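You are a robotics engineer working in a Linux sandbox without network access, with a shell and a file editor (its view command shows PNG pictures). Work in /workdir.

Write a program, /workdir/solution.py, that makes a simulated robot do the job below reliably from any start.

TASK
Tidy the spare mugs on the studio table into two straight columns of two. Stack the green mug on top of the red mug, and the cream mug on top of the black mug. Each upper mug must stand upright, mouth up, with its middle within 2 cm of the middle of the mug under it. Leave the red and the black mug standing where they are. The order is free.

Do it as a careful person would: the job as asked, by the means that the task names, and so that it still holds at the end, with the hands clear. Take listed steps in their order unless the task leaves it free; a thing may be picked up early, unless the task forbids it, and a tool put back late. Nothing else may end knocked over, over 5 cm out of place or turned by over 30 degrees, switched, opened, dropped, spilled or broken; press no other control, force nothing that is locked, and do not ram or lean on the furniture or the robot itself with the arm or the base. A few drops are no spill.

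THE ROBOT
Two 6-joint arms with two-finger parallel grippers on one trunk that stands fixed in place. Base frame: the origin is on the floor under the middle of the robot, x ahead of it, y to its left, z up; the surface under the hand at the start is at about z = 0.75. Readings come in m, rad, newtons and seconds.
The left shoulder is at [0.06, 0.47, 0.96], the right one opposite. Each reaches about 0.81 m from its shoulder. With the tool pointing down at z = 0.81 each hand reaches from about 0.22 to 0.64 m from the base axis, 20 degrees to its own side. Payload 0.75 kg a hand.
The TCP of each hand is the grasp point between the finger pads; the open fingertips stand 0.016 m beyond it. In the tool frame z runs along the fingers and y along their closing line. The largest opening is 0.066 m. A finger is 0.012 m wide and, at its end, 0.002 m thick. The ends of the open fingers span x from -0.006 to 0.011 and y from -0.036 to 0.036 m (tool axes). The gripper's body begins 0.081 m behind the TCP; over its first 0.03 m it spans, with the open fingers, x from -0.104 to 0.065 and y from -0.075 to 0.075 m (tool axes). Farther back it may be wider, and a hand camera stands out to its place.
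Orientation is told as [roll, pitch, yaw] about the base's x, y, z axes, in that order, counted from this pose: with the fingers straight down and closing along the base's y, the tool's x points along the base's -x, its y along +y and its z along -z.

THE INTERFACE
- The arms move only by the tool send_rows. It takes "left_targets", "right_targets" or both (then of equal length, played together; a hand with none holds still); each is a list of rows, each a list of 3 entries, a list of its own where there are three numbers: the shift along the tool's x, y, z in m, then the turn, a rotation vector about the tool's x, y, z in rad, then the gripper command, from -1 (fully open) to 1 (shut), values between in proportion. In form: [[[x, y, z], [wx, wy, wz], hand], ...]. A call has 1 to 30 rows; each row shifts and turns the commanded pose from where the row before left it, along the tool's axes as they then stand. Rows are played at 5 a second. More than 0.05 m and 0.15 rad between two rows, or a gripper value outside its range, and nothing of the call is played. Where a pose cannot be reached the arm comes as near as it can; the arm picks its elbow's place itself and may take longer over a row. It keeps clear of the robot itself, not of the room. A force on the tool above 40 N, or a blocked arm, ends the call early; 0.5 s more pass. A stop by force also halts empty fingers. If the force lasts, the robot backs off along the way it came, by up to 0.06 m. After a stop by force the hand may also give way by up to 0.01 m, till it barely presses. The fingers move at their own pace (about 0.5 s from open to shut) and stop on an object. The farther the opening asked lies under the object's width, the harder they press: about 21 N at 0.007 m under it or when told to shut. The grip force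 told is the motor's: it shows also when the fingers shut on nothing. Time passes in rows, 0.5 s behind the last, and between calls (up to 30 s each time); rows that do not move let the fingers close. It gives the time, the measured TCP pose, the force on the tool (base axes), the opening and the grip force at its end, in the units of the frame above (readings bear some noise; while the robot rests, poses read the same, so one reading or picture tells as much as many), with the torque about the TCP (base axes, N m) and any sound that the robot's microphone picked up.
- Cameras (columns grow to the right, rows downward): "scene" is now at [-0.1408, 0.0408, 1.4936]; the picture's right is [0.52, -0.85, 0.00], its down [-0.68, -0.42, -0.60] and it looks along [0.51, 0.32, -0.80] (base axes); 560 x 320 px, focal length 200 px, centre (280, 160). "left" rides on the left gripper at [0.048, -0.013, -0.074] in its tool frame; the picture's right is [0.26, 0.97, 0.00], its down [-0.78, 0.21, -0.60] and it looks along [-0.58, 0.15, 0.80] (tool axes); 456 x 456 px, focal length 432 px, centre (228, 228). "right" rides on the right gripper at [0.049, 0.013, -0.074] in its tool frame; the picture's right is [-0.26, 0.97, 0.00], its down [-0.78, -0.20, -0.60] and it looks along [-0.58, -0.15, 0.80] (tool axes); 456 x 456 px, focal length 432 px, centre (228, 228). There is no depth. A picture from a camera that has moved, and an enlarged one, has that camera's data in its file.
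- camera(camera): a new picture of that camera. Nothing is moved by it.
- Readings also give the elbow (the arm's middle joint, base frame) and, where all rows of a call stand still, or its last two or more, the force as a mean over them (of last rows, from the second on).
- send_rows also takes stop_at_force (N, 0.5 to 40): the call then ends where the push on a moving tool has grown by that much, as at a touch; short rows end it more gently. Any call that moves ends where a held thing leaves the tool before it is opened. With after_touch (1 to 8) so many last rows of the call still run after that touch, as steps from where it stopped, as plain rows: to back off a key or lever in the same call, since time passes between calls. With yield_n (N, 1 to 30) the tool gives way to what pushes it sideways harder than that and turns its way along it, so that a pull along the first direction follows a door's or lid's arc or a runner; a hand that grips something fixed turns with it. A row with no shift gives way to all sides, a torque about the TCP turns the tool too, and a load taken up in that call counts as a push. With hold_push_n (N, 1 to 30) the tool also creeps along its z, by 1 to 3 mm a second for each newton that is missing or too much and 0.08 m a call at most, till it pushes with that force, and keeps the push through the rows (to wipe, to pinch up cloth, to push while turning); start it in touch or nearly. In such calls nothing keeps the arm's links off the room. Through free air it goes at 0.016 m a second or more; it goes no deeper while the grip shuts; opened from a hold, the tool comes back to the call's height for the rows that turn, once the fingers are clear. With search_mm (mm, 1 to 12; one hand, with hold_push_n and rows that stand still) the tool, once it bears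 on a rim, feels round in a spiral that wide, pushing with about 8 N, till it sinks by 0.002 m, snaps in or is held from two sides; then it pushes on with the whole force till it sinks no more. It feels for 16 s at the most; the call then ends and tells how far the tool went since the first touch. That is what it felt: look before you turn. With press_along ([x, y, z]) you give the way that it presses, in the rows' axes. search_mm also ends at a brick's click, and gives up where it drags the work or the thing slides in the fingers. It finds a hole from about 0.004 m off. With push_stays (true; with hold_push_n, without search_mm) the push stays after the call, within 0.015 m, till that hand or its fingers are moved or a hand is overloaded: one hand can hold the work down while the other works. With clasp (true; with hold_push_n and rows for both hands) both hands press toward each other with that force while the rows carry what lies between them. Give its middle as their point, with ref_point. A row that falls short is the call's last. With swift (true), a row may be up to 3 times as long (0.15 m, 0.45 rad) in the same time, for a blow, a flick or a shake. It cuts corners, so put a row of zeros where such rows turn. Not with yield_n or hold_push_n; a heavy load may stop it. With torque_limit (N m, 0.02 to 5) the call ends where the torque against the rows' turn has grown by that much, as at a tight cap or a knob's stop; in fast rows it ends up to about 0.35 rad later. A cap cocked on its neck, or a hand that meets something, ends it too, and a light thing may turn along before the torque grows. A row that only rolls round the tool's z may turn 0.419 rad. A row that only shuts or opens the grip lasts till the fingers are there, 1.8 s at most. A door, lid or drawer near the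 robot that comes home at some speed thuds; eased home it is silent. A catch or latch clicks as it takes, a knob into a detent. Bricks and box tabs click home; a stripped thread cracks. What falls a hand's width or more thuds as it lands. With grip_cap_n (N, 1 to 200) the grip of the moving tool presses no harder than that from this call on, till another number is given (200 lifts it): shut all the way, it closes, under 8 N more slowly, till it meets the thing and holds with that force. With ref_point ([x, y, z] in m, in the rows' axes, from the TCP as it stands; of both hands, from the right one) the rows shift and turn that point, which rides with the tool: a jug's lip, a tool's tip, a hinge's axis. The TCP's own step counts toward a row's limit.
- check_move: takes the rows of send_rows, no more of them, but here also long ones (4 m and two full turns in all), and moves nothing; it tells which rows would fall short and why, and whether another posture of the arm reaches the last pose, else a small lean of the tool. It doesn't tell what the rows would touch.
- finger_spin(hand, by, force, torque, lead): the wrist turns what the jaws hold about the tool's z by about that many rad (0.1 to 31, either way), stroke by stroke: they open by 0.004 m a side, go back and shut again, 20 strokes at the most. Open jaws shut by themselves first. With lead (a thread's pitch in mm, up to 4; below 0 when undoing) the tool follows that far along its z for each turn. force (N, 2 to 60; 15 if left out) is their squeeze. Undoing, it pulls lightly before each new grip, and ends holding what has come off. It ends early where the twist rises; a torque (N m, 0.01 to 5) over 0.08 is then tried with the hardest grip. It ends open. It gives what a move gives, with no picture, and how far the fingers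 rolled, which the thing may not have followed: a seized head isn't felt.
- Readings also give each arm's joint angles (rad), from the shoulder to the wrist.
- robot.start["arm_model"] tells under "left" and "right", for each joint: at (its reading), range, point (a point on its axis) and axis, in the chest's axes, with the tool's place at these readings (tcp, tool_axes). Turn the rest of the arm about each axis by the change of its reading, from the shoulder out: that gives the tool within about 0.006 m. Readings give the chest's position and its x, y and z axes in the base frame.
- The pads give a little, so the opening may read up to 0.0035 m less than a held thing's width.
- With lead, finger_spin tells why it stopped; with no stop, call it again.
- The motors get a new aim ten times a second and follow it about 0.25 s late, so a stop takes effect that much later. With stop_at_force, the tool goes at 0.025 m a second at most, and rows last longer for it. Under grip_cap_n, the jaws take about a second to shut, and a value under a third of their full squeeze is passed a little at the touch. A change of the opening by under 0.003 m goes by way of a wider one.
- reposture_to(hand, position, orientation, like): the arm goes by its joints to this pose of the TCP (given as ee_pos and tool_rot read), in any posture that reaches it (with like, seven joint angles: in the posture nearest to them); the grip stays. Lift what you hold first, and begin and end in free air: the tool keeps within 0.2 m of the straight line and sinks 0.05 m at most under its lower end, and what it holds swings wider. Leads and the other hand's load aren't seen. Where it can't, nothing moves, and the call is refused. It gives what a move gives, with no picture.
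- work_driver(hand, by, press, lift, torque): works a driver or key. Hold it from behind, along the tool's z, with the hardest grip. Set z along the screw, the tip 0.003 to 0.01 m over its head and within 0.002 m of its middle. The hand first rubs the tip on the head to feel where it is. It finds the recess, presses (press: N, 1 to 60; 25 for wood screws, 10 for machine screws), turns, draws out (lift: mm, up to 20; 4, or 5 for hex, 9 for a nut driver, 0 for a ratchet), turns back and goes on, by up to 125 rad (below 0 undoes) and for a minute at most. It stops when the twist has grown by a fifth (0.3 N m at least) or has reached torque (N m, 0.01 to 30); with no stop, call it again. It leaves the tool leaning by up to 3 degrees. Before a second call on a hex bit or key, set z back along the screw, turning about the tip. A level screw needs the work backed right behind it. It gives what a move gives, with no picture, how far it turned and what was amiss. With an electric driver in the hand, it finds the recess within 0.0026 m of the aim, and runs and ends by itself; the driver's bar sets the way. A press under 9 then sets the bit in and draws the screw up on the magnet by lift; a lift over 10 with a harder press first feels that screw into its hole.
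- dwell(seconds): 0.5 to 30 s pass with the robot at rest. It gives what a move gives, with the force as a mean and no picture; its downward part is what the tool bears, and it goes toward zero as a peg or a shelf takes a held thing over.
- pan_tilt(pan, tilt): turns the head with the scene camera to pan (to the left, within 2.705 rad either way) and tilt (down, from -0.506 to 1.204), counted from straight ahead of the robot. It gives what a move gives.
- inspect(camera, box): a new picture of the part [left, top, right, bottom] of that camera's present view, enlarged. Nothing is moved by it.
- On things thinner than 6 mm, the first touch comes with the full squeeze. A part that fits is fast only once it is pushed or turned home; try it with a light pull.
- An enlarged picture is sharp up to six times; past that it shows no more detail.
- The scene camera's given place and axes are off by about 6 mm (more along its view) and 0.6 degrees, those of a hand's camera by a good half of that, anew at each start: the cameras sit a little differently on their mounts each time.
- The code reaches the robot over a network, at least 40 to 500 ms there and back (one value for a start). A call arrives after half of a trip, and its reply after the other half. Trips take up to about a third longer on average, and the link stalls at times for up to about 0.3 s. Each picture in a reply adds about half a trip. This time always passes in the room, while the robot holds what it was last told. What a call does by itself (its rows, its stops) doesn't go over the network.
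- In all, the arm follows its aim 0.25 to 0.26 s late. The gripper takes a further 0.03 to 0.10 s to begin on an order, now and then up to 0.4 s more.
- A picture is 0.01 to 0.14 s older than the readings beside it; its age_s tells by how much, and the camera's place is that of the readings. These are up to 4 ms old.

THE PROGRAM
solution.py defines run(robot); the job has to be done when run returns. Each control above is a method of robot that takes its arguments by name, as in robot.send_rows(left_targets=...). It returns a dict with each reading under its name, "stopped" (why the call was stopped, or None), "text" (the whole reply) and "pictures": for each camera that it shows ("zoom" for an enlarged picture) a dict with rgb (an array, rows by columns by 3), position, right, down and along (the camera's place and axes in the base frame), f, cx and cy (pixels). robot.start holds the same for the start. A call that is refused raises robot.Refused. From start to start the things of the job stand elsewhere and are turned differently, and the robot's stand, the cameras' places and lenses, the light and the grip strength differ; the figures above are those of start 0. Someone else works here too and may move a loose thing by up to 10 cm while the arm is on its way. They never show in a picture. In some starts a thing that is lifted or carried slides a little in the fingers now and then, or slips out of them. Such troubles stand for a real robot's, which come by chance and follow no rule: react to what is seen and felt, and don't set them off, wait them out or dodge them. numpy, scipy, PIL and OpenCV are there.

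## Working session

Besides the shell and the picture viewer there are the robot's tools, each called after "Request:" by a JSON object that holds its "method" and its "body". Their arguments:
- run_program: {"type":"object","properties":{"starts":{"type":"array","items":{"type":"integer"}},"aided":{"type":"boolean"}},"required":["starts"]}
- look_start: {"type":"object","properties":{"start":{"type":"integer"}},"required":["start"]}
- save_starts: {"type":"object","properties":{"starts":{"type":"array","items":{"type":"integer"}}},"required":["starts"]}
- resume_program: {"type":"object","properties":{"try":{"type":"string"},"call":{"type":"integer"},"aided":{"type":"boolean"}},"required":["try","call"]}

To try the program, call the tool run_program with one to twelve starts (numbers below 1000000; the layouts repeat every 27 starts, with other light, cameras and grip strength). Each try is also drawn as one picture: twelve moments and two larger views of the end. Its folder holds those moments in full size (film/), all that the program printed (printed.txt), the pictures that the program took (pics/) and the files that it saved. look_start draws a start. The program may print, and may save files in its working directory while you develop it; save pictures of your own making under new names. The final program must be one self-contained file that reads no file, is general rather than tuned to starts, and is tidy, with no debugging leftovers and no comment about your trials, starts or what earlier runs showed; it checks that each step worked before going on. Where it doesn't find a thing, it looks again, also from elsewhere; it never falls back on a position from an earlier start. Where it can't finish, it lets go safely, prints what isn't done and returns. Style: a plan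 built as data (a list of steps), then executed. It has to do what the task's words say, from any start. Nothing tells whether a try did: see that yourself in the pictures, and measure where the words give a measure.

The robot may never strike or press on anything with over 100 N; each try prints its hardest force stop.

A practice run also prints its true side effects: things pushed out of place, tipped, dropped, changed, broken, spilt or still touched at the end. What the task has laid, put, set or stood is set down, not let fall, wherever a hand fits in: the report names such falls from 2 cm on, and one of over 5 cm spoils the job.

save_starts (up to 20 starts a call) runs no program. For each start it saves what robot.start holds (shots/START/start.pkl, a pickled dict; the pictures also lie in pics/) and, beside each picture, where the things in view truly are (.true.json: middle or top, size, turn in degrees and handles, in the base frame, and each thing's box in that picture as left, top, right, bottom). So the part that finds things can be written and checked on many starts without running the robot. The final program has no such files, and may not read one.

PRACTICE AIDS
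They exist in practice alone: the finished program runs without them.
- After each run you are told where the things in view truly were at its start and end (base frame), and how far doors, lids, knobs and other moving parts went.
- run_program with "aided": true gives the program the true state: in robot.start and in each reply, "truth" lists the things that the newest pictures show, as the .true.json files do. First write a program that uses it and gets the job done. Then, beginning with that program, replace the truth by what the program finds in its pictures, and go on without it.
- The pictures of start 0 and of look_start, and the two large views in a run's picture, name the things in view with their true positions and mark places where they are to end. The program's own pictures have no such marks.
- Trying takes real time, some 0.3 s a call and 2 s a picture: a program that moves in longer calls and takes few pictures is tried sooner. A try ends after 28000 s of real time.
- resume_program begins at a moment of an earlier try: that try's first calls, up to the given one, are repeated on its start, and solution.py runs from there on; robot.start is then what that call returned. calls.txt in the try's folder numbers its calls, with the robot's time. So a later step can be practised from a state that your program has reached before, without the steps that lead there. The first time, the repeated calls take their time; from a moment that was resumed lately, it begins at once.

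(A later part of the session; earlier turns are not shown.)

Request:
{"method": "run_program", "body": {"starts": [0,1,2], "aided": true}}

```text
start 0: the program crashed; ended at 71 s after 51 calls; force stops 0; side effects: mug is still touched; picture: runs/010_start0/film.png
truly, at the start (base frame, m): mug middle [0.418, 0.353, 0.797], turned -90.0 degrees; mug middle [0.331, 0.093, 0.797], turned -6.0 degrees; mug middle [0.273, -0.116, 0.797], turned -90.0 degrees; mug middle [0.404, -0.036, 0.797], turned 57.0 degrees; guest boom swivel middle [0.504, 0.221, 0.847], turned to -0.0 degrees (shut 0.0, open 40.0); host boom swivel middle [0.514, -0.137, 0.847], turned to -0.0 degrees (shut 0.0, open 40.0); sticky notes middle [0.53, 0.335, 0.755], turned -84.0 degrees; highlighter middle [0.502, 0.469, 0.758], turned 8.0 degrees; index card middle [0.53, 0.05, 0.75], its own corners [[0.489, 0.111, 0.75], [0.495, -0.016, 0.75], [0.571, -0.012, 0.75], [0.565, 0.115, 0.75]], 100% lying open; guest boom arm middle [0.76, 0.266, 0.948], turned to -0.0 degrees (shut 0.0, open 45.0); marker pen middle [0.56, 0.46, 0.758], turned -5.0 degrees; highlighter cap middle [0.496, 0.516, 0.759], turned 8.0 degrees; binder clip middle [0.51, -0.24, 0.758], turned -70.0 degrees
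truly, at the end (base frame, m): mug middle [0.355, 0.186, 0.93], turned 1.0 degrees; mug middle [0.331, 0.093, 0.797], turned -6.0 degrees; mug middle [0.273, -0.116, 0.797], turned -90.0 degrees; mug middle [0.404, -0.036, 0.797], turned 57.0 degrees; guest boom swivel middle [0.504, 0.221, 0.847], turned to -0.0 degrees (shut 0.0, open 40.0); index card middle [0.53, 0.05, 0.75], its own corners [[0.489, 0.111, 0.75], [0.495, -0.016, 0.75], [0.571, -0.012, 0.75], [0.565, 0.115, 0.75]], 100% lying open; host boom swivel middle [0.514, -0.137, 0.847], turned to -0.0 degrees (shut 0.0, open 40.0); sticky notes middle [0.53, 0.335, 0.755], turned -84.0 degrees; binder clip middle [0.51, -0.24, 0.758], turned -70.0 degrees; highlighter middle [0.502, 0.469, 0.758], turned 8.0 degrees; pen middle [0.58, -0.31, 0.755], turned -86.0 degrees; marker pen middle [0.56, 0.46, 0.758], turned -5.0 degrees; guest boom arm middle [0.76, 0.266, 0.948], turned to -0.0 degrees (shut 0.0, open 45.0); highlighter cap middle [0.496, 0.516, 0.759], turned 8.0 degrees
truly, parts that move: guest boom swivel turns from 0 (shut) to 40 (open) degrees: -0 at the start, -0 to -0 on the way, -0 at the end; host boom swivel turns from 0 (shut) to 40 (open) degrees: -0 at the start, -0 to -0 on the way, -0 at the end; guest boom arm turns from 0 (shut) to 45 (open) degrees: -0 at the start, -0 to -0 on the way, -0 at the end; dial turns from 0 (shut) to 355 (open) degrees: 0 at the start, 0 to 0 on the way, 0 at the end; guest fader slides from 0 (shut) to 60 (open) mm: 60 at the start, 60 to 60 on the way, 60 at the end; guest mute button slides from 0 (shut) to 2 (open) mm: -0 at the start, -0 to -0 on the way, -0 at the end; guest gain knob turns from 0 (shut) to 270 (open) degrees: 135 at the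 start, 135 to 135 on the way, 135 at the end; host fader slides from 0 (shut) to 60 (open) mm: 60 at the start, 60 to 60 on the way, 60 at the end
Setback: the green mug is no longer at the fingers.
Traceback (most recent call last):
  File "/workdir/dev/devtrace.py", line 72, in run
    try: main.run(rb)
         ~~~~~~~~^^^^
  File "/workdir/dev/main.py", line 868, in run
    step(job, *stack)
    ~~~~^^^^^^^^^^^^^
  File "/workdir/dev/devtrace.py", line 45, in g
    if f.__name__=='sight_seat': P('   side',job.side and (job.side.wide.eye.round(2),mm(job.side.shift),np.degrees(Rotation.from_matrix(job.side.spin).as_rotvec()).round(1)),np.round(q[0],2))
                                                                                                                                                                                        ^
UnboundLocalError: cannot access local variable 'q' where it is not associated with a value

start 1: the program crashed; ended at 34 s after 31 calls; force stops 0; side effects: mug is still touched; picture: runs/010_start1/film.png
truly, at the start (base frame, m): mug middle [0.344, 0.164, 0.797], turned -90.0 degrees; mug middle [0.236, 0.062, 0.797], turned -107.0 degrees; mug middle [0.37, -0.298, 0.797], turned -90.0 degrees; mug middle [0.325, -0.099, 0.797], turned 63.0 degrees; guest boom swivel middle [0.454, 0.171, 0.847], turned to -0.0 degrees (shut 0.0, open 40.0); host boom swivel middle [0.464, -0.187, 0.847], turned to -0.0 degrees (shut 0.0, open 40.0); binder clip middle [0.46, -0.29, 0.758], turned -70.0 degrees; index card middle [0.48, 0.0, 0.75], its own corners [[0.439, 0.061, 0.75], [0.445, -0.065, 0.75], [0.521, -0.062, 0.75], [0.515, 0.065, 0.75]], 100% lying open; sticky notes middle [0.48, 0.285, 0.755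], turned -84.0 degrees; pen middle [0.53, -0.36, 0.755], turned -86.0 degrees; host boom arm middle [0.716, -0.205, 0.939], turned to -0.0 degrees (shut 0.0, open 45.0); guest boom arm middle [0.71, 0.216, 0.948], turned to -0.0 degrees (shut 0.0, open 45.0); memory card middle [0.446, -0.452, 0.751], turned -98.0 degrees; highlighter middle [0.452, 0.419, 0.758], turned 8.0 degrees; marker pen middle [0.51, 0.41, 0.758], turned -5.0 degrees; memory card middle [0.441, -0.497, 0.751], turned -78.0 degrees
truly, at the end (base frame, m): mug middle [0.302, 0.132, 0.944], turned -111.0 degrees; mug middle [0.236, 0.062, 0.797], turned -107.0 degrees; mug middle [0.37, -0.298, 0.797], turned -90.0 degrees; mug middle [0.325, -0.099, 0.797], turned 63.0 degrees; guest boom swivel middle [0.454, 0.171, 0.847], turned to -0.0 degrees (shut 0.0, open 40.0); sticky notes middle [0.48, 0.285, 0.755], turned -84.0 degrees; host boom swivel middle [0.464, -0.187, 0.847], turned to -0.0 degrees (shut 0.0, open 40.0); index card middle [0.48, 0.0, 0.75], its own corners [[0.439, 0.061, 0.75], [0.445, -0.065, 0.75], [0.521, -0.062, 0.75], [0.515, 0.065, 0.75]], 100% lying open; highlighter middle [0.452, 0.419, 0.758], turned 8.0 degrees; marker pen middle [0.51, 0.41, 0.758], turned -5.0 degrees; highlighter cap middle [0.446, 0.466, 0.759], turned 8.0 degrees; guest boom arm middle [0.71, 0.216, 0.948], turned to -0.0 degrees (shut 0.0, open 45.0); marker pen cap middle [0.515, 0.457, 0.759], turned -5.0 degrees; memory card middle [0.446, -0.452, 0.751], turned -98.0 degrees; pen middle [0.53, -0.36, 0.755], turned -86.0 degrees; guest fader middle [0.29, -0.635, 0.788], slid to 0.06 (shut 0.0, open 0.06)
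truly, parts that move: guest boom swivel turns from 0 (shut) to 40 (open) degrees: -0 at the start, -0 to -0 on the way, -0 at the end; host boom swivel turns from 0 (shut) to 40 (open) degrees: -0 at the start, -0 to -0 on the way, -0 at the end; host boom arm turns from 0 (shut) to 45 (open) degrees: -0 at the start, -0 to -0 on the way, -0 at the end; guest boom arm turns from 0 (shut) to 45 (open) degrees: -0 at the start, -0 to -0 on the way, -0 at the end; dial turns from 0 (shut) to 355 (open) degrees: 0 at the start, 0 to 0 on the way, 0 at the end; guest gain knob turns from 0 (shut) to 270 (open) degrees: 135 at the start, 135 to 135 on the way, 135 at the end; guest fader slides from 0 (shut) to 60 (open) mm: 60 at the start, 60 to 60 on the way, 60 at the end
Traceback (most recent call last):
  File "/workdir/dev/devtrace.py", line 72, in run
    try: main.run(rb)
         ~~~~~~~~^^^^
  File "/workdir/dev/main.py", line 868, in run
    step(job, *stack)
    ~~~~^^^^^^^^^^^^^
  File "/workdir/dev/devtrace.py", line 45, in g
    if f.__name__=='sight_seat': P('   side',job.side and (job.side.wide.eye.round(2),mm(job.side.shift),np.degrees(Rotation.from_matrix(job.side.spin).as_rotvec()).round(1)),np.round(q[0],2))
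                                                                                                                                                                                        ^
UnboundLocalError: cannot access local variable 'q' where it is not associated with a value

start 2: the program crashed; ended at 76 s after 49 calls; force stops 0; side effects: mug is still touched; picture: runs/010_start2/film.png
truly, at the start (base frame, m): mug middle [0.387, 0.394, 0.797], turned -90.0 degrees; mug middle [0.315, 0.174, 0.797], turned 114.0 degrees; mug middle [0.323, -0.36, 0.797], turned -90.0 degrees; mug middle [0.351, -0.083, 0.797], turned 159.0 degrees; guest boom swivel middle [0.504, 0.221, 0.847], turned to -0.0 degrees (shut 0.0, open 40.0); host boom swivel middle [0.514, -0.137, 0.847], turned to -0.0 degrees (shut 0.0, open 40.0); index card middle [0.53, 0.05, 0.75], its own corners [[0.489, 0.111, 0.75], [0.495, -0.015, 0.75], [0.571, -0.011, 0.75], [0.565, 0.115, 0.75]], 100% lying open; sticky notes middle [0.53, 0.335, 0.755], turned -84.0 degrees; binder clip middle [0.51, -0.24, 0.758], turned -70.0 degrees; highlighter middle [0.502, 0.469, 0.758], turned 8.0 degrees
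truly, at the end (base frame, m): mug middle [0.335, 0.266, 0.94], turned 102.0 degrees; mug middle [0.315, 0.174, 0.797], turned 114.0 degrees; mug middle [0.323, -0.36, 0.797], turned -90.0 degrees; mug middle [0.351, -0.083, 0.797], turned 159.0 degrees; guest boom swivel middle [0.504, 0.221, 0.847], turned to -0.0 degrees (shut 0.0, open 40.0); sticky notes middle [0.53, 0.335, 0.755], turned -84.0 degrees; host boom swivel middle [0.514, -0.137, 0.847], turned to -0.0 degrees (shut 0.0, open 40.0); highlighter middle [0.502, 0.469, 0.758], turned 8.0 degrees; index card middle [0.53, 0.05, 0.75], its own corners [[0.489, 0.111, 0.75], [0.495, -0.015, 0.75], [0.571, -0.011, 0.75], [0.565, 0.115, 0.75]], 100% lying open; marker pen middle [0.56, 0.46, 0.758], turned -5.0 degrees; binder clip middle [0.51, -0.24, 0.758], turned -70.0 degrees; highlighter cap middle [0.496, 0.516, 0.759], turned 8.0 degrees; marker pen cap middle [0.565, 0.507, 0.759], turned -5.0 degrees; guest boom arm middle [0.76, 0.266, 0.948], turned to -0.0 degrees (shut 0.0, open 45.0); memory card middle [0.496, -0.402, 0.751], turned -98.0 degrees; pen middle [0.58, -0.31, 0.755], turned -86.0 degrees
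truly, parts that move: guest boom swivel turns from 0 (shut) to 40 (open) degrees: -0 at the start, -0 to -0 on the way, -0 at the end; host boom swivel turns from 0 (shut) to 40 (open) degrees: -0 at the start, -0 to -0 on the way, -0 at the end; dial turns from 0 (shut) to 355 (open) degrees: 0 at the start, 0 to 0 on the way, 0 at the end; guest gain knob turns from 0 (shut) to 270 (open) degrees: 135 at the start, 135 to 135 on the way, 135 at the end; music fader slides from 0 (shut) to 60 (open) mm: 0 at the start, 0 to 0 on the way, 0 at the end; host fader slides from 0 (shut) to 60 (open) mm: 60 at the start, 60 to 60 on the way, 60 at the end; host gain knob turns from 0 (shut) to 270 (open) degrees: 135 at the start, 135 to 135 on the way, 135 at the end; guest fader slides from 0 (shut) to 60 (open) mm: 60 at the start, 60 to 60 on the way, 60 at the end
Setback: the green mug is no longer at the fingers.
Traceback (most recent call last):
  File "/workdir/dev/devtrace.py", line 72, in run
    try: main.run(rb)
         ~~~~~~~~^^^^
  File "/workdir/dev/main.py", line 868, in run
    step(job, *stack)
    ~~~~^^^^^^^^^^^^^
  File "/workdir/dev/devtrace.py", line 45, in g
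    if f.__name__=='sight_seat': P('   side',job.side and (job.side.wide.eye.round(2),mm(job.side.shift),np.degrees(Rotation.from_matrix(job.side.spin).as_rotvec()).round(1)),np.round(q[0],2))
                                                                                                                                                                                        ^
UnboundLocalError: cannot access local variable 'q' where it is not associated with a value
```

```bash
cd /workdir; cat runs/010_start0/out.txt | cut -c1-165 | head -60
```

```text
   survey green [ 106.6  274.4  -91.5] tilt 0.0 yaws -90 -8 T mid[ 105.7  276.8  -91.5] tilt 0 -90.0 -6.0
   survey cream [-120.8  -46.1  -91.5] tilt 0.0 yaws -90 57 T mid[-120.8  -45.4  -91.5] tilt 0 -90.0 57.0
== prepare green red t=7
   left cost 1.1 spot -90 lean 5 twist 10
== approach green red t=16
   offset [  -1.9   -0.2    2.7] skew [-1.5  0.4]
== grip green red t=22
   confirm 0.01 [   2.4   -0.2    0.1]
>> Setback: the green mug is no longer at the fingers.
      nofit green [0.09 0.01]
      nofit green [0.28 0.01]
   survey green [  62.8  204.0  -91.5] tilt 0.0 yaws -90 -8 T mid[  62.7  205.8  -91.5] tilt 0 -90.0 -6.0
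   survey cream [-120.7  -46.1  -91.5] tilt 0.0 yaws -90 57 T mid[-120.8  -45.4  -91.5] tilt 0 -90.0 57.0
== prepare green red t=39
   left cost 1.1 spot -90 lean 5 twist 10
== approach green red t=47
   offset [  -1.6   -2.1    2.6] skew [-1.4  0.7]
== grip green red t=53
   confirm 0.89 [  -0.4   -2.1    0.1]
   confirm 0.83 [   0.4   -0.4   -0.3]
   w 0.0043 T mid[  59.7  204.8  -89.5] tilt 2
== lift green red t=61
   w 0.0043 T mid[  59.0  202.8   42.5] tilt 2
== carry green red t=64
   see foot [  24.2   96.1   57.0] ax [ 0.2 -5.5] q0.97 mid [  24.3   91.6   56.8] T mid[  20.9   91.4   59.5] tilt 6 lag [  -1.1    3.0    1.0] F [-8. 11. -4.]
== sight_seat green red t=70
Traceback (most recent call last):
  File "/workdir/dev/devtrace.py", line 72, in run
    try: main.run(rb)
         ~~~~~~~~^^^^
  File "/workdir/dev/main.py", line 868, in run
    step(job, *stack)
    ~~~~^^^^^^^^^^^^^
  File "/workdir/dev/devtrace.py", line 45, in g
    if f.__name__=='sight_seat': P('   side',job.side and (job.side.wide.eye.round(2),mm(job.side.shift),np.degrees(Rotation.from_matrix(job.side.spin).as_rotvec()).
                                                                                                                                                                     
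UnboundLocalError: cannot access local variable 'q' where it is not associated with a value
```

```bash
cd /workdir; cat solution.py; cat dev/devtrace.py; wc -l dev/main.py; sed -n 1,460p dev/main.py
```

```text
import sys; sys.path.insert(0,'/workdir/dev')
from devtrace import run
"""Dev wrapper: logs every call and traces the steps against the truth."""
import sys; sys.path.insert(0,'/workdir/dev')
import numpy as np, lib, main, traceback
from main import *
def mm(v): return '['+' '.join('%6.1f'%x for x in np.asarray(v)*1000)+']'
class Truth:
    def __init__(s): s.T=None
    def update(s,r,prefer=None):
        ms=lib.mugs(r); COL=['green','red','cream','black']
        if s.T is None:
            if len(ms)==4: s.T=dict(zip(COL,ms))
            return
        left=list(ms); new={}
        for c in COL:
            for t in left:
                if np.linalg.norm(np.array(t['centre'])-s.T[c]['centre'])<0.004: new[c]=t; left.remove(t); break
        for t in left:
            cs=[c for c in COL if c not in new]
            if not cs: continue
            c=min(cs,key=lambda c:np.linalg.norm(np.array(t['centre'])-s.T[c]['centre'])-(0.08 if c==prefer else 0)); new[c]=t
        s.T.update(new)
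    def rel(s,u,l):
        if s.T is None: return ''
        return 'T mid'+mm(lib.axis(s.T[u])-lib.axis(s.T[l])-UP*0.0915)+' tilt %d'%s.T[u]['tilt']
def run(robot,patch=None):
    out=open('out.txt','w',buffering=1); P=lambda *a:print(*a,file=out); tr=Truth(); cur=[None,None]
    class L(lib.Log):
        def __getattr__(s,k):
            f=lib.Log.__getattr__(s,k)
            def g(**kw):
                r=f(**kw); tr.update(r,cur[0])
                if k=='send_rows' and (r['stopped'] or 'out of reach' in r['text']): P('      STOP',r['stopped'],'reach' if 'out of reach' in r['text'] else '')
                if 'clock' in r: s.clock=r['clock']
                return r
            return g
    rb=L(robot); rb.clock=0
    main.print=lambda *a:(P('>>',*a),print(*a))
    if patch: patch()
    def wrapstep(f):
        def g(job,*a):
            cur[:]=a; rb.note(f.__name__,*a); P('==',f.__name__,*a,'t=%.0f'%rb.clock); f(job,*a)
            if f.__name__=='prepare':
                q=job.grasp; P('   %s cost %.1f spot %.0f lean %.0f twist %.0f'%(q.hand,q.cost,np.degrees(np.arctan2(q.point[1],q.point[0])),np.degrees(np.arcsin(q.axes[2,0])),np.degrees(q.twist)))
            if f.__name__=='approach': P('   offset',mm(job.offset),'skew',np.degrees(job.play[:2,2]).round(1))
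            if f.__name__=='sight_seat': P('   side',job.side and (job.side.wide.eye.round(2),mm(job.side.shift),np.degrees(Rotation.from_matrix(job.side.spin).as_rotvec()).round(1)),np.round(q[0],2))
            if f.__name__ in('release','grip','lift'): P('   w %.4f'%job.arm.width,tr.rel(*a))
        return g
    main.STEPS[:]=[wrapstep(f) for f in main.STEPS]
    def after(cls,name,show):
        f=getattr(cls,name)
        def g(s,*a,**k):
            r=None
            try: r=f(s,*a,**k); return r
            finally: show(s,r,*a)
        setattr(cls,name,g)
    q=[None]; sights=[]
    f0=main.find
    def sfind(views,g,*a,**k):
        r=f0(views,g,*a,**k); q[0]=views[0].quality
        rb.note('fit',g.colour,r,q[0],[dict(eye=v.eye,axes=v.axes,f=v.f,centre=v.centre,size=v.size,rgb=v.rgb.astype(np.uint8),blockers=v.blockers) for v in views],g,a,k)
        if not r: P('      nofit',g.colour,np.round(q[0],2))
        return r
    main.find=sfind
    def swatch(s,r,u,l):
        if r: b=s.mugs[l]; P('   see foot',mm(r.foot-b.seat),'ax',np.degrees(r.axis[:2]).round(1),'q%.2f'%q[0][0],'mid',mm(r.middle-b.foot-UP*(0.0915+0.0475)),tr.rel(u,l),'lag',mm(s.arm.pose[0]-s.arm.aim[0]),'F',s.arm.force.round(0))
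    after(Job,'watch',swatch)
    after(Job,'sight_rim',lambda s,r,u:P('   confirm %.2f'%s.dbg[0],mm(s.dbg[1])))
    def ssurvey(s,r,*a):
        for u,l in STACKS:
            if u in s.mugs and l in s.mugs: m=s.mugs[u]; P('   survey',u,mm(m.foot-s.mugs[l].seat),'tilt %.1f'%m.tilt,'yaws %.0f %.0f'%(np.degrees(wrap(m.yaw)),np.degrees(wrap(s.mugs[l].yaw))),tr.rel(u,l),*([tr.T[u]['yaw'],tr.T[l]['yaw']] if tr.T else []))
    after(Job,'survey',ssurvey)
    try: main.run(rb)
    except Exception: traceback.print_exc(file=out); raise
874 dev/main.py
"""Stacks the green mug on the red one and the cream mug on the black one.

The head camera finds the mugs by fitting their outline. A hand pinches the upper mug's wall,
guided by its own camera, and the head camera then watches the held mug down onto its seat.
"""
from dataclasses import dataclass, replace

import cv2
import numpy as np
from scipy.spatial.transform import Rotation

STACKS = [("green", "red"), ("cream", "black")]
ATTEMPTS = 8

# The room and the robot, in m.
UP = np.array([0.0, 0.0, 1.0])
TABLE_Z = 0.75
TABLE_AREA = ((0.14, 0.72), (-0.62, 0.62))
DECK_X, DECK_Z = 0.19, 0.835
SHOULDER = {"left": np.array([0.06, 0.47, 0.96]), "right": np.array([0.06, -0.47, 0.96])}
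LINK, REACH, HAND_LENGTH, FULL_OPENING = 0.303, 0.6, 0.2, 0.066
OTHER = {"left": "right", "right": "left"}
# Each hand camera's place and line of sight in the tool's axes.
LENS = {"left": np.array([(0.048, -0.013, -0.074), (-0.576, 0.153, 0.803)]),
        "right": np.array([(0.048, 0.013, -0.074), (-0.576, -0.153, 0.803)])}
TOOL_DOWN = np.diag([-1.0, 1.0, -1.0])
TRAVEL_Z = 1.03
# The gripper as boxes (low corner, high corner) in the tool's axes.
HAND_BOXES = np.array([
    [(-0.011, -0.010, -0.010), (0.011, 0.010, 0.016)],
    [(-0.020, -0.022, -0.040), (0.020, 0.022, -0.010)],
    [(-0.030, -0.038, -0.081), (0.030, 0.038, -0.040)],
    [(-0.038, -0.075, -0.115), (0.038, 0.075, -0.081)],
    [(0.035, -0.026, -0.095), (0.065, 0.026, -0.062)],
    [(-0.104, -0.024, -0.140), (-0.038, 0.024, -0.081)],
    [(-0.035, -0.035, -0.240), (0.035, 0.035, -0.115)]])
# Ways to look at the table: head pan and tilt, and the left hand's place (the right one mirrors it).
OUTLOOKS = [(0.0, 0.95, (0.32, 0.44, 1.06)), (0.3, 1.0, (0.36, 0.58, 1.1)), (-0.3, 1.0, (0.36, 0.58, 1.1))]

# A mug, in m from the middle of its foot. Rings are (radius, height).
HEIGHT, RADIUS, FOOT_RADIUS, WALL = 0.095, 0.040, 0.038, 0.004
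NESTING = 0.0035
FOOT_RING, FOOT_FILLET = (0.034, 0.004), 0.004
LINED_MOUTH = (0.0382, 0.0951), (0.0381, 0.0940)
PLAIN_MOUTH = (0.0401, 0.0933), (0.0363, 0.0941)
HANDLE_PATH = np.array([(0.044, 0.079), (0.050, 0.081), (0.060, 0.078), (0.068, 0.067), (0.072, 0.055),
                        (0.069, 0.042), (0.060, 0.028), (0.050, 0.019), (0.044, 0.016)])
HANDLE_HALF_WIDTH, HANDLE_HALF_THICKNESS = 0.0062, 0.004
# Mixes of red, green and blue in which a mug's wall, mouth and handle stand out from what is around them.
WALL_TINT = {"green": (-0.6, 1.0, -0.4), "red": (1.0, -0.5, -0.5),
             "cream": (0.55, 0.55, -0.35), "black": (-0.5, -0.7, -1.0)}
MOUTH_TINT = {"green": (0.6, 0.0, 0.4), "red": (0.0, 0.5, 0.5),
              "cream": (0.33, 0.33, 0.33), "black": (0.33, 0.33, 0.33)}
HANDLE_TINTS = {"green": [(-0.2, 0.7, -0.3)], "red": [(0.7, -0.1, -0.3)],
                "cream": [(0.55, 0.55, -0.35), (0.6, 0.4, -1.2)], "black": [(1.0, 0.2, -0.8)]}
RIM, LIP, FOOT, SIDE = range(4)
# How far the fit of a mug that stands on the table may stray: sideways, in height and in tilt.
STANDING = (0.02, 0.00005, 0.0005)

# How a mug is handled, in m.
GRIP_DEPTH, OPENING = 0.026, 0.040
VIEWED_RIM = np.array([-0.032, 0.0, 0.1])
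CLEARANCE, STANDOFF, HOVER = 0.04, 0.095, 0.017


class Setback(Exception):
    """A step did not work."""


# ---------------------------------------------------------------- geometry

def dot(a, b):
    return np.sum(a * b, -1)


def norm(v):
    return np.linalg.norm(v, axis=-1)


def unit(v):
    return v / (norm(v)[..., None] + 1e-12)


def wrap(angle):
    return (angle + np.pi) % (2 * np.pi) - np.pi


def turn(vector):
    return Rotation.from_rotvec(vector).as_matrix()


def yawed(angle):
    return turn(np.multiply.outer(angle, UP))


def flat(angle):
    return np.stack([np.cos(angle), np.sin(angle), 0 * angle], -1)


def tipping(start, end):
    """The shortest turn that takes one direction to another."""
    across = np.cross(start, end)
    return turn(unit(across) * np.arctan2(norm(across), start @ end))


def lattice(*axes):
    return np.stack([grid.ravel() for grid in np.meshgrid(*axes, indexing="ij")], 1)


@dataclass
class Mug:
    colour: str
    foot: np.ndarray
    axis: np.ndarray
    yaw: float = 0.0

    @property
    def middle(self):
        return self.foot + self.axis * HEIGHT / 2

    @property
    def top(self):
        return self.foot + self.axis * HEIGHT

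    @property
    def seat(self):
        """Where the foot of a mug stacked on this one rests."""
        return self.top - self.axis * NESTING

    @property
    def on_table(self):
        return self.foot[2] < TABLE_Z + HEIGHT / 2

    @property
    def tilt(self):
        return np.degrees(np.arctan2(norm(self.axis[:2]), self.axis[2]))

    @property
    def frame(self):
        return tipping(UP, self.axis) @ yawed(self.yaw)

    def moved(self, spin, old, new):
        """This mug, turned by spin about the point old, which goes to new."""
        handle = spin @ self.frame[:, 0]
        return Mug(self.colour, new + spin @ (self.foot - old), spin @ self.axis, np.arctan2(handle[1], handle[0]))

    def hides(self, points, eye):
        start, ray = points - self.foot, unit(eye - points)
        rise, climb = dot(start, self.axis), dot(ray, self.axis)
        side, drift = start - rise[..., None] * self.axis, ray - climb[..., None] * self.axis
        ends = np.stack([-rise, HEIGHT - rise]) / (climb + 1e-9)
        first, last = np.maximum(ends.min(0), 0), ends.max(0)
        nearest = np.clip(-dot(side, drift) / (dot(drift, drift) + 1e-9), first, last)
        return (last > first) & (norm(side + nearest[..., None] * drift) < RADIUS)

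    def gap(self, points):
        """How far points lie from the column of room that the mug and its handle take up."""
        offset, reach = points - self.foot, flat(self.yaw)
        handle = np.clip(offset @ reach, 0, HANDLE_PATH[:, 0].max())[..., None] * reach
        beside = np.minimum(norm(offset[..., :2]) - RADIUS, norm((offset - handle)[..., :2]) - HANDLE_HALF_WIDTH)
        return np.maximum(beside, offset[..., 2] - HEIGHT)


@dataclass
class Hand:
    """A gripper at a pose, or at many, as something that blocks the view."""
    p: np.ndarray
    R: np.ndarray

    def hides(self, points, eye):
        start, ray = (points - self.p[..., None, :]) @ self.R, (eye - points) @ self.R + 1e-9
        hidden = False
        for low, high in HAND_BOXES:
            a, b = (low - start) / ray, (high - start) / ray
            hidden = hidden | (np.maximum(np.minimum(a, b).max(-1), 0) < np.maximum(a, b).min(-1))
        return hidden


def outline(colour, foot, axis, eye, count):
    """A mug's edges as the eye sees them: points, tangents, outward ways, kinds, and which of them exist."""
    foot = foot[..., None, :]
    rise = dot(eye - foot, axis)
    level = eye - foot - rise[..., None] * axis
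    near = unit(level)
    across = np.cross(axis, near)
    cover = (FOOT_RADIUS + (RADIUS - FOOT_RADIUS) * rise / HEIGHT) / norm(level)
    edge = np.arccos(np.minimum(cover, 0.7))
    steps = (np.arange(count) + 0.5) / count * 2 - 1

    def spokes(angles):
        return np.cos(angles)[..., None] * near + np.sin(angles)[..., None] * across

    def arc(kind, angles, ring, fillet=0.0):
        spoke = spokes(angles)
        tangent, core = np.cross(axis, spoke), foot + ring[0] * spoke + ring[1] * axis
        out = unit(np.cross(tangent, eye - core)) * (-1 if kind == LIP else 1)
        return kind, core + fillet * out, tangent, out

    far_ring, near_ring = PLAIN_MOUTH if colour == "cream" else LINED_MOUTH
    side, share = spokes(edge * np.sign(steps)), 0.1 + 0.8 * abs(steps)[:, None]
    wall = foot + (FOOT_RADIUS + (RADIUS - FOOT_RADIUS) * share) * side + share * HEIGHT * axis
    kinds, *vectors = zip(arc(RIM, np.pi + (np.pi - edge) * steps, far_ring),
                          arc(LIP if colour == "cream" else RIM, 0.9 * edge * steps, near_ring),
                          arc(FOOT, edge * steps, FOOT_RING, FOOT_FILLET),
                          (SIDE, wall, axis + 0 * side, side))
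    kinds = np.repeat(kinds, count)
    return *(np.concatenate(parts, -2) for parts in vectors), kinds, (kinds <= LIP) | (cover < 0.75)


# ---------------------------------------------------------------- seeing

def is_wall(colour, shades, white):
    r, g, b = np.moveaxis(shades + 4, -1, 0)
    if colour == "green":
        return (g > 1.3 * r) & (g > 1.15 * b)
    if colour == "red":
        return (r > 1.5 * g) & (r > 1.5 * b)
    plain = shades.max(-1) + 4 < 1.7 * (shades.min(-1) + 8)
    return plain & ((g > 0.7 * white) & (g > 70) if colour == "cream" else g < 0.6 * white)


def is_handle(colour, shades, white):
    r, g, b = np.moveaxis(shades + 4, -1, 0)
    if colour == "green":
        return (g > 1.15 * r) & (g > 1.1 * b)
    if colour == "red":
        return (r > 1.3 * g) & (r > 1.3 * b)
    return (r < 1.4 * g) & (g < 1.25 * r) & (g > 0.55 * white if colour == "cream" else g < 0.9 * white)


class View:
    """A picture with its camera, and the things known to stand in its way."""

    def __init__(self, picture, blockers, spin, shift):
        self.eye = np.array(picture["position"]) + shift
        self.axes = np.array([picture["right"], picture["down"], picture["along"]]) @ spin.T
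        self.f, self.centre = picture["f"], np.array([picture["cx"], picture["cy"]])
        self.rgb = picture["rgb"].astype(np.float32)
        self.size = np.array(self.rgb.shape[1::-1])
        self.blockers, self.blurred = blockers, {}

    def pixels(self, points):
        local = (points - self.eye) @ self.axes.T
        return self.centre + self.f * local[..., :2] / np.maximum(local[..., 2:], 1e-3)

    def scale(self, point):
        """Pixels to the metre at a point."""
        return self.f / max((point - self.eye) @ self.axes[2], 0.03)

    def shows(self, points):
        pixels = self.pixels(points)
        shown = np.all((pixels > 2) & (pixels < self.size - 2), -1)
        for blocker in self.blockers:
            shown &= ~blocker.hides(points, self.eye)
        return shown

    def shades(self, pixels, blur):
        blur = max(0.7, round(blur, 1))
        if blur not in self.blurred:
            self.blurred[blur] = cv2.GaussianBlur(self.rgb, (0, 0), blur)
        grid = (pixels - 0.5).astype(np.float32).reshape(len(pixels), -1, 2)
        values = cv2.remap(self.blurred[blur], grid, None, cv2.INTER_LINEAR, borderMode=cv2.BORDER_REPLICATE)
        return values.reshape(*pixels.shape[:-1], 3)

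    def edges(self, colour, foot, axis, count):
        """The outline's points, pixels, outward normals, tints, usual contrasts, and which are in sight."""
        points, tangents, outs, kinds, exist = outline(colour, foot, axis, self.eye, count)
        pixels = self.pixels(points)
        normals = unit(self.pixels(points + 1e-4 * tangents) - pixels)[..., ::-1] * [1, -1]
        normals *= np.sign(dot(normals, self.pixels(points + 1e-4 * outs) - pixels))[..., None]
        tints = np.where((kinds <= LIP)[:, None], MOUTH_TINT[colour], WALL_TINT[colour])
        return points, pixels, normals, tints, np.where(kinds == LIP, 0.12, 0.5), exist & self.shows(points)

    def likeness(self, colour, feet, axis, step):
        """How well a mug at each of these places would explain the picture, from 0 to 1."""
        points, pixels, normals, tints, usual, seen = self.edges(colour, feet, axis, 14)
        width = max(1.0, 0.7 * step * self.scale(feet.mean(0) + axis * HEIGHT))
        inner, outer = (self.shades(pixels + side * width * normals, width / 2) for side in (-1, 1))
        contrast = dot(inner - outer, tints) / ((inner + outer).mean(-1) / 2 + 20)
        sharp = np.sum(np.clip(contrast / usual, 0, 1) * seen, 1) / np.maximum(seen.sum(1), 28)
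        mouth, wall = (points[:, 2:12] + (feet + axis * HEIGHT)[:, None]) / 2, points[:, 16:26] - axis * 0.02
        white = np.median(self.shades(self.pixels(mouth), width / 2)[..., 1], 1)[:, None]
        right, shown = is_wall(colour, self.shades(self.pixels(wall), width / 2), white), self.shows(wall)
        return sharp * (np.sum(right * shown, 1) + 0.5) / (shown.sum(1) + 1)

    def misses(self, mug, reach):
        """Edges within reach of the mug's outline: how far off they lie, how that changes as the mug
        shifts and turns (both in units of the reach), how clear they are, and which are in sight."""
        points, pixels, normals, tints, usual, seen = self.edges(mug.colour, mug.foot, mug.axis, 48)
        span = max(2.5, reach * self.scale(mug.middle))
        miss, contrast = self.nearest_edges(pixels, normals, tints, span)
        nudges = [*np.eye(3), *(np.cross(way, points - mug.middle) for way in np.eye(3))]
        slopes = np.stack([dot(self.pixels(points + 1e-5 * n) - pixels, normals) / 1e-5 for n in nudges], 1)
        return miss / span, slopes / span, np.clip(contrast / (0.35 * usual) - 0.15, 0, 1) * seen, seen

    def nearest_edges(self, pixels, normals, tints, span):
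        """How far along each normal the tint falls most steeply, and the contrast there."""
        offsets, width = np.linspace(-span, span, 21), max(1.0, span / 3)
        inner, outer = (self.shades(pixels[:, None] + (offsets[:, None] + side * width) * normals[:, None], span / 4)
                        for side in (-1, 1))
        fall = dot(inner - outer, tints[:, None]) / ((inner + outer).mean((1, 2))[:, None] / 2 + 20)
        peaks = fall[:, 1:-1] * (fall[:, 1:-1] >= fall[:, :-2]) * (fall[:, 1:-1] > fall[:, 2:])
        rows, best = np.arange(len(fall)), np.argmax(peaks * np.exp(-0.7 * (offsets[1:-1] / span) ** 2), 1)
        before, peak, after = (fall[rows, best + i] for i in range(3))
        between = np.clip(0.5 * (before - after) / np.minimum(before - 2 * peak + after, -1e-9), -1, 1)
        return offsets[best + 1] + between * span / 10, peaks[rows, best]

    def places_near(self, guess, spread, lean, level):
        """The likeliest poses within spread of the guess, across the line of sight, or at its height if level."""
        step = 0.005
        shifts = np.arange(-spread, spread + step / 2, step)
        sight = unit(guess.middle - self.eye)
        offsets = lattice(shifts, shifts, [0.0]) @ tipping(-UP, sight).T
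        if level:
            offsets -= np.outer(offsets[:, 2] / sight[2], sight)
        for axis in turn([0 * UP, *(lean * flat(np.arange(8) * np.pi / 4) if lean else [])]) @ guess.axis:
            feet = guess.middle + offsets - axis * HEIGHT / 2
            scores = self.likeness(guess.colour, feet, axis, step)
            for _ in range(1 if lean else 3):
                foot = feet[np.argmax(scores)]
                scores[norm(feet - foot) < 2.5 * step] = 0
                yield replace(guess, foot=foot, axis=axis)

    def places_on_table(self, colour):
        """The likeliest places of a standing mug."""
        step = 0.008
        feet = lattice(*(np.arange(low, high, step) for low, high in TABLE_AREA), [TABLE_Z])
        scores = self.likeness(colour, feet, UP, step)
        for _ in range(3):
            if scores.max() > 0.25:
                foot = feet[np.argmax(scores)]
                scores[norm(feet - foot) < 0.05] = 0
                yield Mug(colour, foot, UP)

    def with_handle(self, mug):
        """The mug with the direction in which the picture shows its handle."""
        yaws = np.radians(np.arange(0, 360, 2.5))
        spokes = (flat(yaws) @ tipping(UP, mug.axis).T)[:, None]
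        radius, height = (np.interp(np.linspace(0, 8, 33), range(9), column)[:, None] for column in HANDLE_PATH.T)
        core = mug.foot + radius * spokes + height * mug.axis
        out = unit(np.cross(np.gradient(core, axis=1), self.eye - core))
        broad = dot(out, np.cross(mug.axis, spokes))[..., None] ** 2
        half = np.sqrt(broad * HANDLE_HALF_WIDTH ** 2 + (1 - broad) * HANDLE_HALF_THICKNESS ** 2)
        evidence = 0
        for side in (-1, 1):
            inner, outer = (self.shades(self.pixels(core + side * out * (half + gap)), 1) for gap in (-0.0013, 0.0013))
            contrast = np.max((inner - outer) @ np.transpose(HANDLE_TINTS[mug.colour]), -1)
            contrast /= (inner + outer).mean(-1) / 2 + 20
            evidence += np.clip(contrast / 0.1, -0.3, 1) / 2
        white = np.median(self.shades(self.pixels(mug.top + 0.015 * spokes), 1)[..., 1])
        evidence *= np.where(is_handle(mug.colour, self.shades(self.pixels(core), 1), white), 1, 0.3)
        seen = self.shows(core) & ~mug.hides(core, self.eye)
        return replace(mug, yaw=yaws[np.argmax(np.sum((evidence - 0.2) * seen, 1))])


def refine(views, mug, sway):
    """Fits a mug to the edges near its outline; gives it and the share of the outline that agrees.

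    sway is how far the mug may be off sideways, in height and in tilt.
    """
    stiffness, strayed = 1 / np.repeat(sway, (2, 1, 3)) ** 2, np.zeros(6)
    for reach in (0.005, 0.005, 0.003, 0.003, 0.002, 0.002, 0.001, 0.001):
        miss, slopes, clear, seen = map(np.concatenate, zip(*(view.misses(mug, reach) for view in views)))
        change = np.zeros(6)
        for tolerance in (1, 0.5, 0.3, 0.25, 0.25):
            weights = 6 * clear / (1 + ((miss - slopes @ change) / tolerance) ** 2) ** 2
            change = np.linalg.solve(slopes.T * weights @ slopes + np.diag(stiffness),
                                     slopes.T * weights @ miss - stiffness * strayed)
        strayed += change
        mug = mug.moved(turn(change[3:]), mug.middle, mug.middle + change[:3])
    return mug, np.sum(clear * (abs(miss - slopes @ change) < 0.4)) / max(seen.sum(), 40)


def find(views, guess, spread, sway, lean=0.0, support=0.55):
    """The mug near the guess that best fits the views, or None if none has this much support."""
    starts = [guess, *views[0].places_near(guess, spread, lean, level=sway[1] < 0.005)]
    fits = [refine(views, start, sway) for start in starts]
    likes = [views[0].likeness(mug.colour, mug.foot[None], mug.axis, 0.003)[0] for mug, _ in fits]
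    (mug, share), like = max(zip(fits, likes), key=lambda fit: fit[0][1] ** 2 * fit[1])
    views[0].quality = share, like
    return mug if share > support and like > 0.35 else None


class Camera:
    """A camera at rest, with a correction to the place and the axes that it is said to have."""

    def __init__(self, robot, name):
        self.robot, self.name = robot, name
        self.spin, self.shift = np.eye(3), np.zeros(3)
        self.refresh()

    def refresh(self):
        self.picture = self.robot.camera(camera=self.name)["pictures"][self.name]

    @property
    def wide(self):
        return View(self.picture, (), self.spin, self.shift)

    def look(self, point, half_height, blockers=()):
        """An enlarged view that reaches half_height above and below the point."""
        wide = self.wide
        half = wide.size / 2 * np.clip(2 * half_height * wide.scale(point) / wide.size[1], 1 / 6, 1)
        centre = np.clip(wide.pixels(point), half, wide.size - half)
        reply = self.robot.inspect(camera=self.name, box=np.r_[centre - half, centre + half].tolist())
        return View(reply["pictures"]["zoom"], blockers, self.spin, self.shift)

    def correct(self, spin, old, new):
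        """Turns what the camera sees by spin about the point old, and takes that point to new."""
        eye = self.wide.eye
        self.spin, self.shift = spin @ self.spin, self.shift + new + spin @ (eye - old) - eye


# ---------------------------------------------------------------- choosing a grasp

def over(value, start, end):
    """A cost that is 0 up to start, 1 at end, and grows steeply beyond."""
    return np.maximum(0, (value - start) / (end - start)) ** 2


def wrist(hand, p, R):
    """The wrist's place, counted from the shoulder."""
    return p - HAND_LENGTH * R[..., 2] - SHOULDER[hand]


def heading(hand, p, R):
    place = wrist(hand, p, R)
    return np.arctan2(place[..., 1], place[..., 0])


def wrist_roll(hand, p, R):
    return wrap(np.arctan2(-R[..., 0, 1], R[..., 1, 1]) - heading(hand, p, R))


def strain(hand, p, R):
    """The cost of a pose near the end of the arm's reach or of its wrist's range."""
    place = wrist(hand, p, R)
    reach = norm(place)
    slope = np.arcsin(place[..., 2] / reach) - np.arccos(np.minimum(reach / (2 * LINK), 1))
    forearm = flat(heading(hand, p, R)) * np.cos(slope)[..., None] + UP * np.sin(slope)[..., None]
    return (over(reach, 0.54, 0.58) + over(reach, 0.585, 0.59) + over(reach, 0.24, 0.2)
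            + over(np.arccos(dot(forearm, R[..., 2])), 1.9, 2.05) + over(abs(wrist_roll(hand, p, R)), 2.5, 2.7))


def hand_points(p, R):
    """Corners of the open fingers and points of the gripper's body, for many poses."""
    fingers = [(x * wide, y * (OPENING / 2 + thick), z) for x in (-1, 1) for y in (-1, 1)
               for z, wide, thick in ((0.016, 0.010, 0.003), (-0.02, 0.016, 0.02), (-0.06, 0.03, 0.035))]
    body = lattice(np.linspace(-0.104, 0.065, 6), np.linspace(-0.075, 0.075, 5), [-0.081])
    return p[:, None] + np.einsum("nij,kj->nki", R, np.r_[fingers, body, [(0.06, 0.0, -0.06)]])


def crowding(points, mugs):
    """The cost of points that come near the robot's deck or the mugs."""
    gaps = [np.maximum(points[..., 0] - DECK_X, points[..., 2] - DECK_Z), *(mug.gap(points) for mug in mugs)]
    gap = np.min(gaps, (0, 2))
    return over(gap, 0.035, 0.015) + over(gap, 0.012, 0.008)


def viewing_place(top, R):
    """Where the tool stands for its camera to see the whole mouth of a mug."""
```

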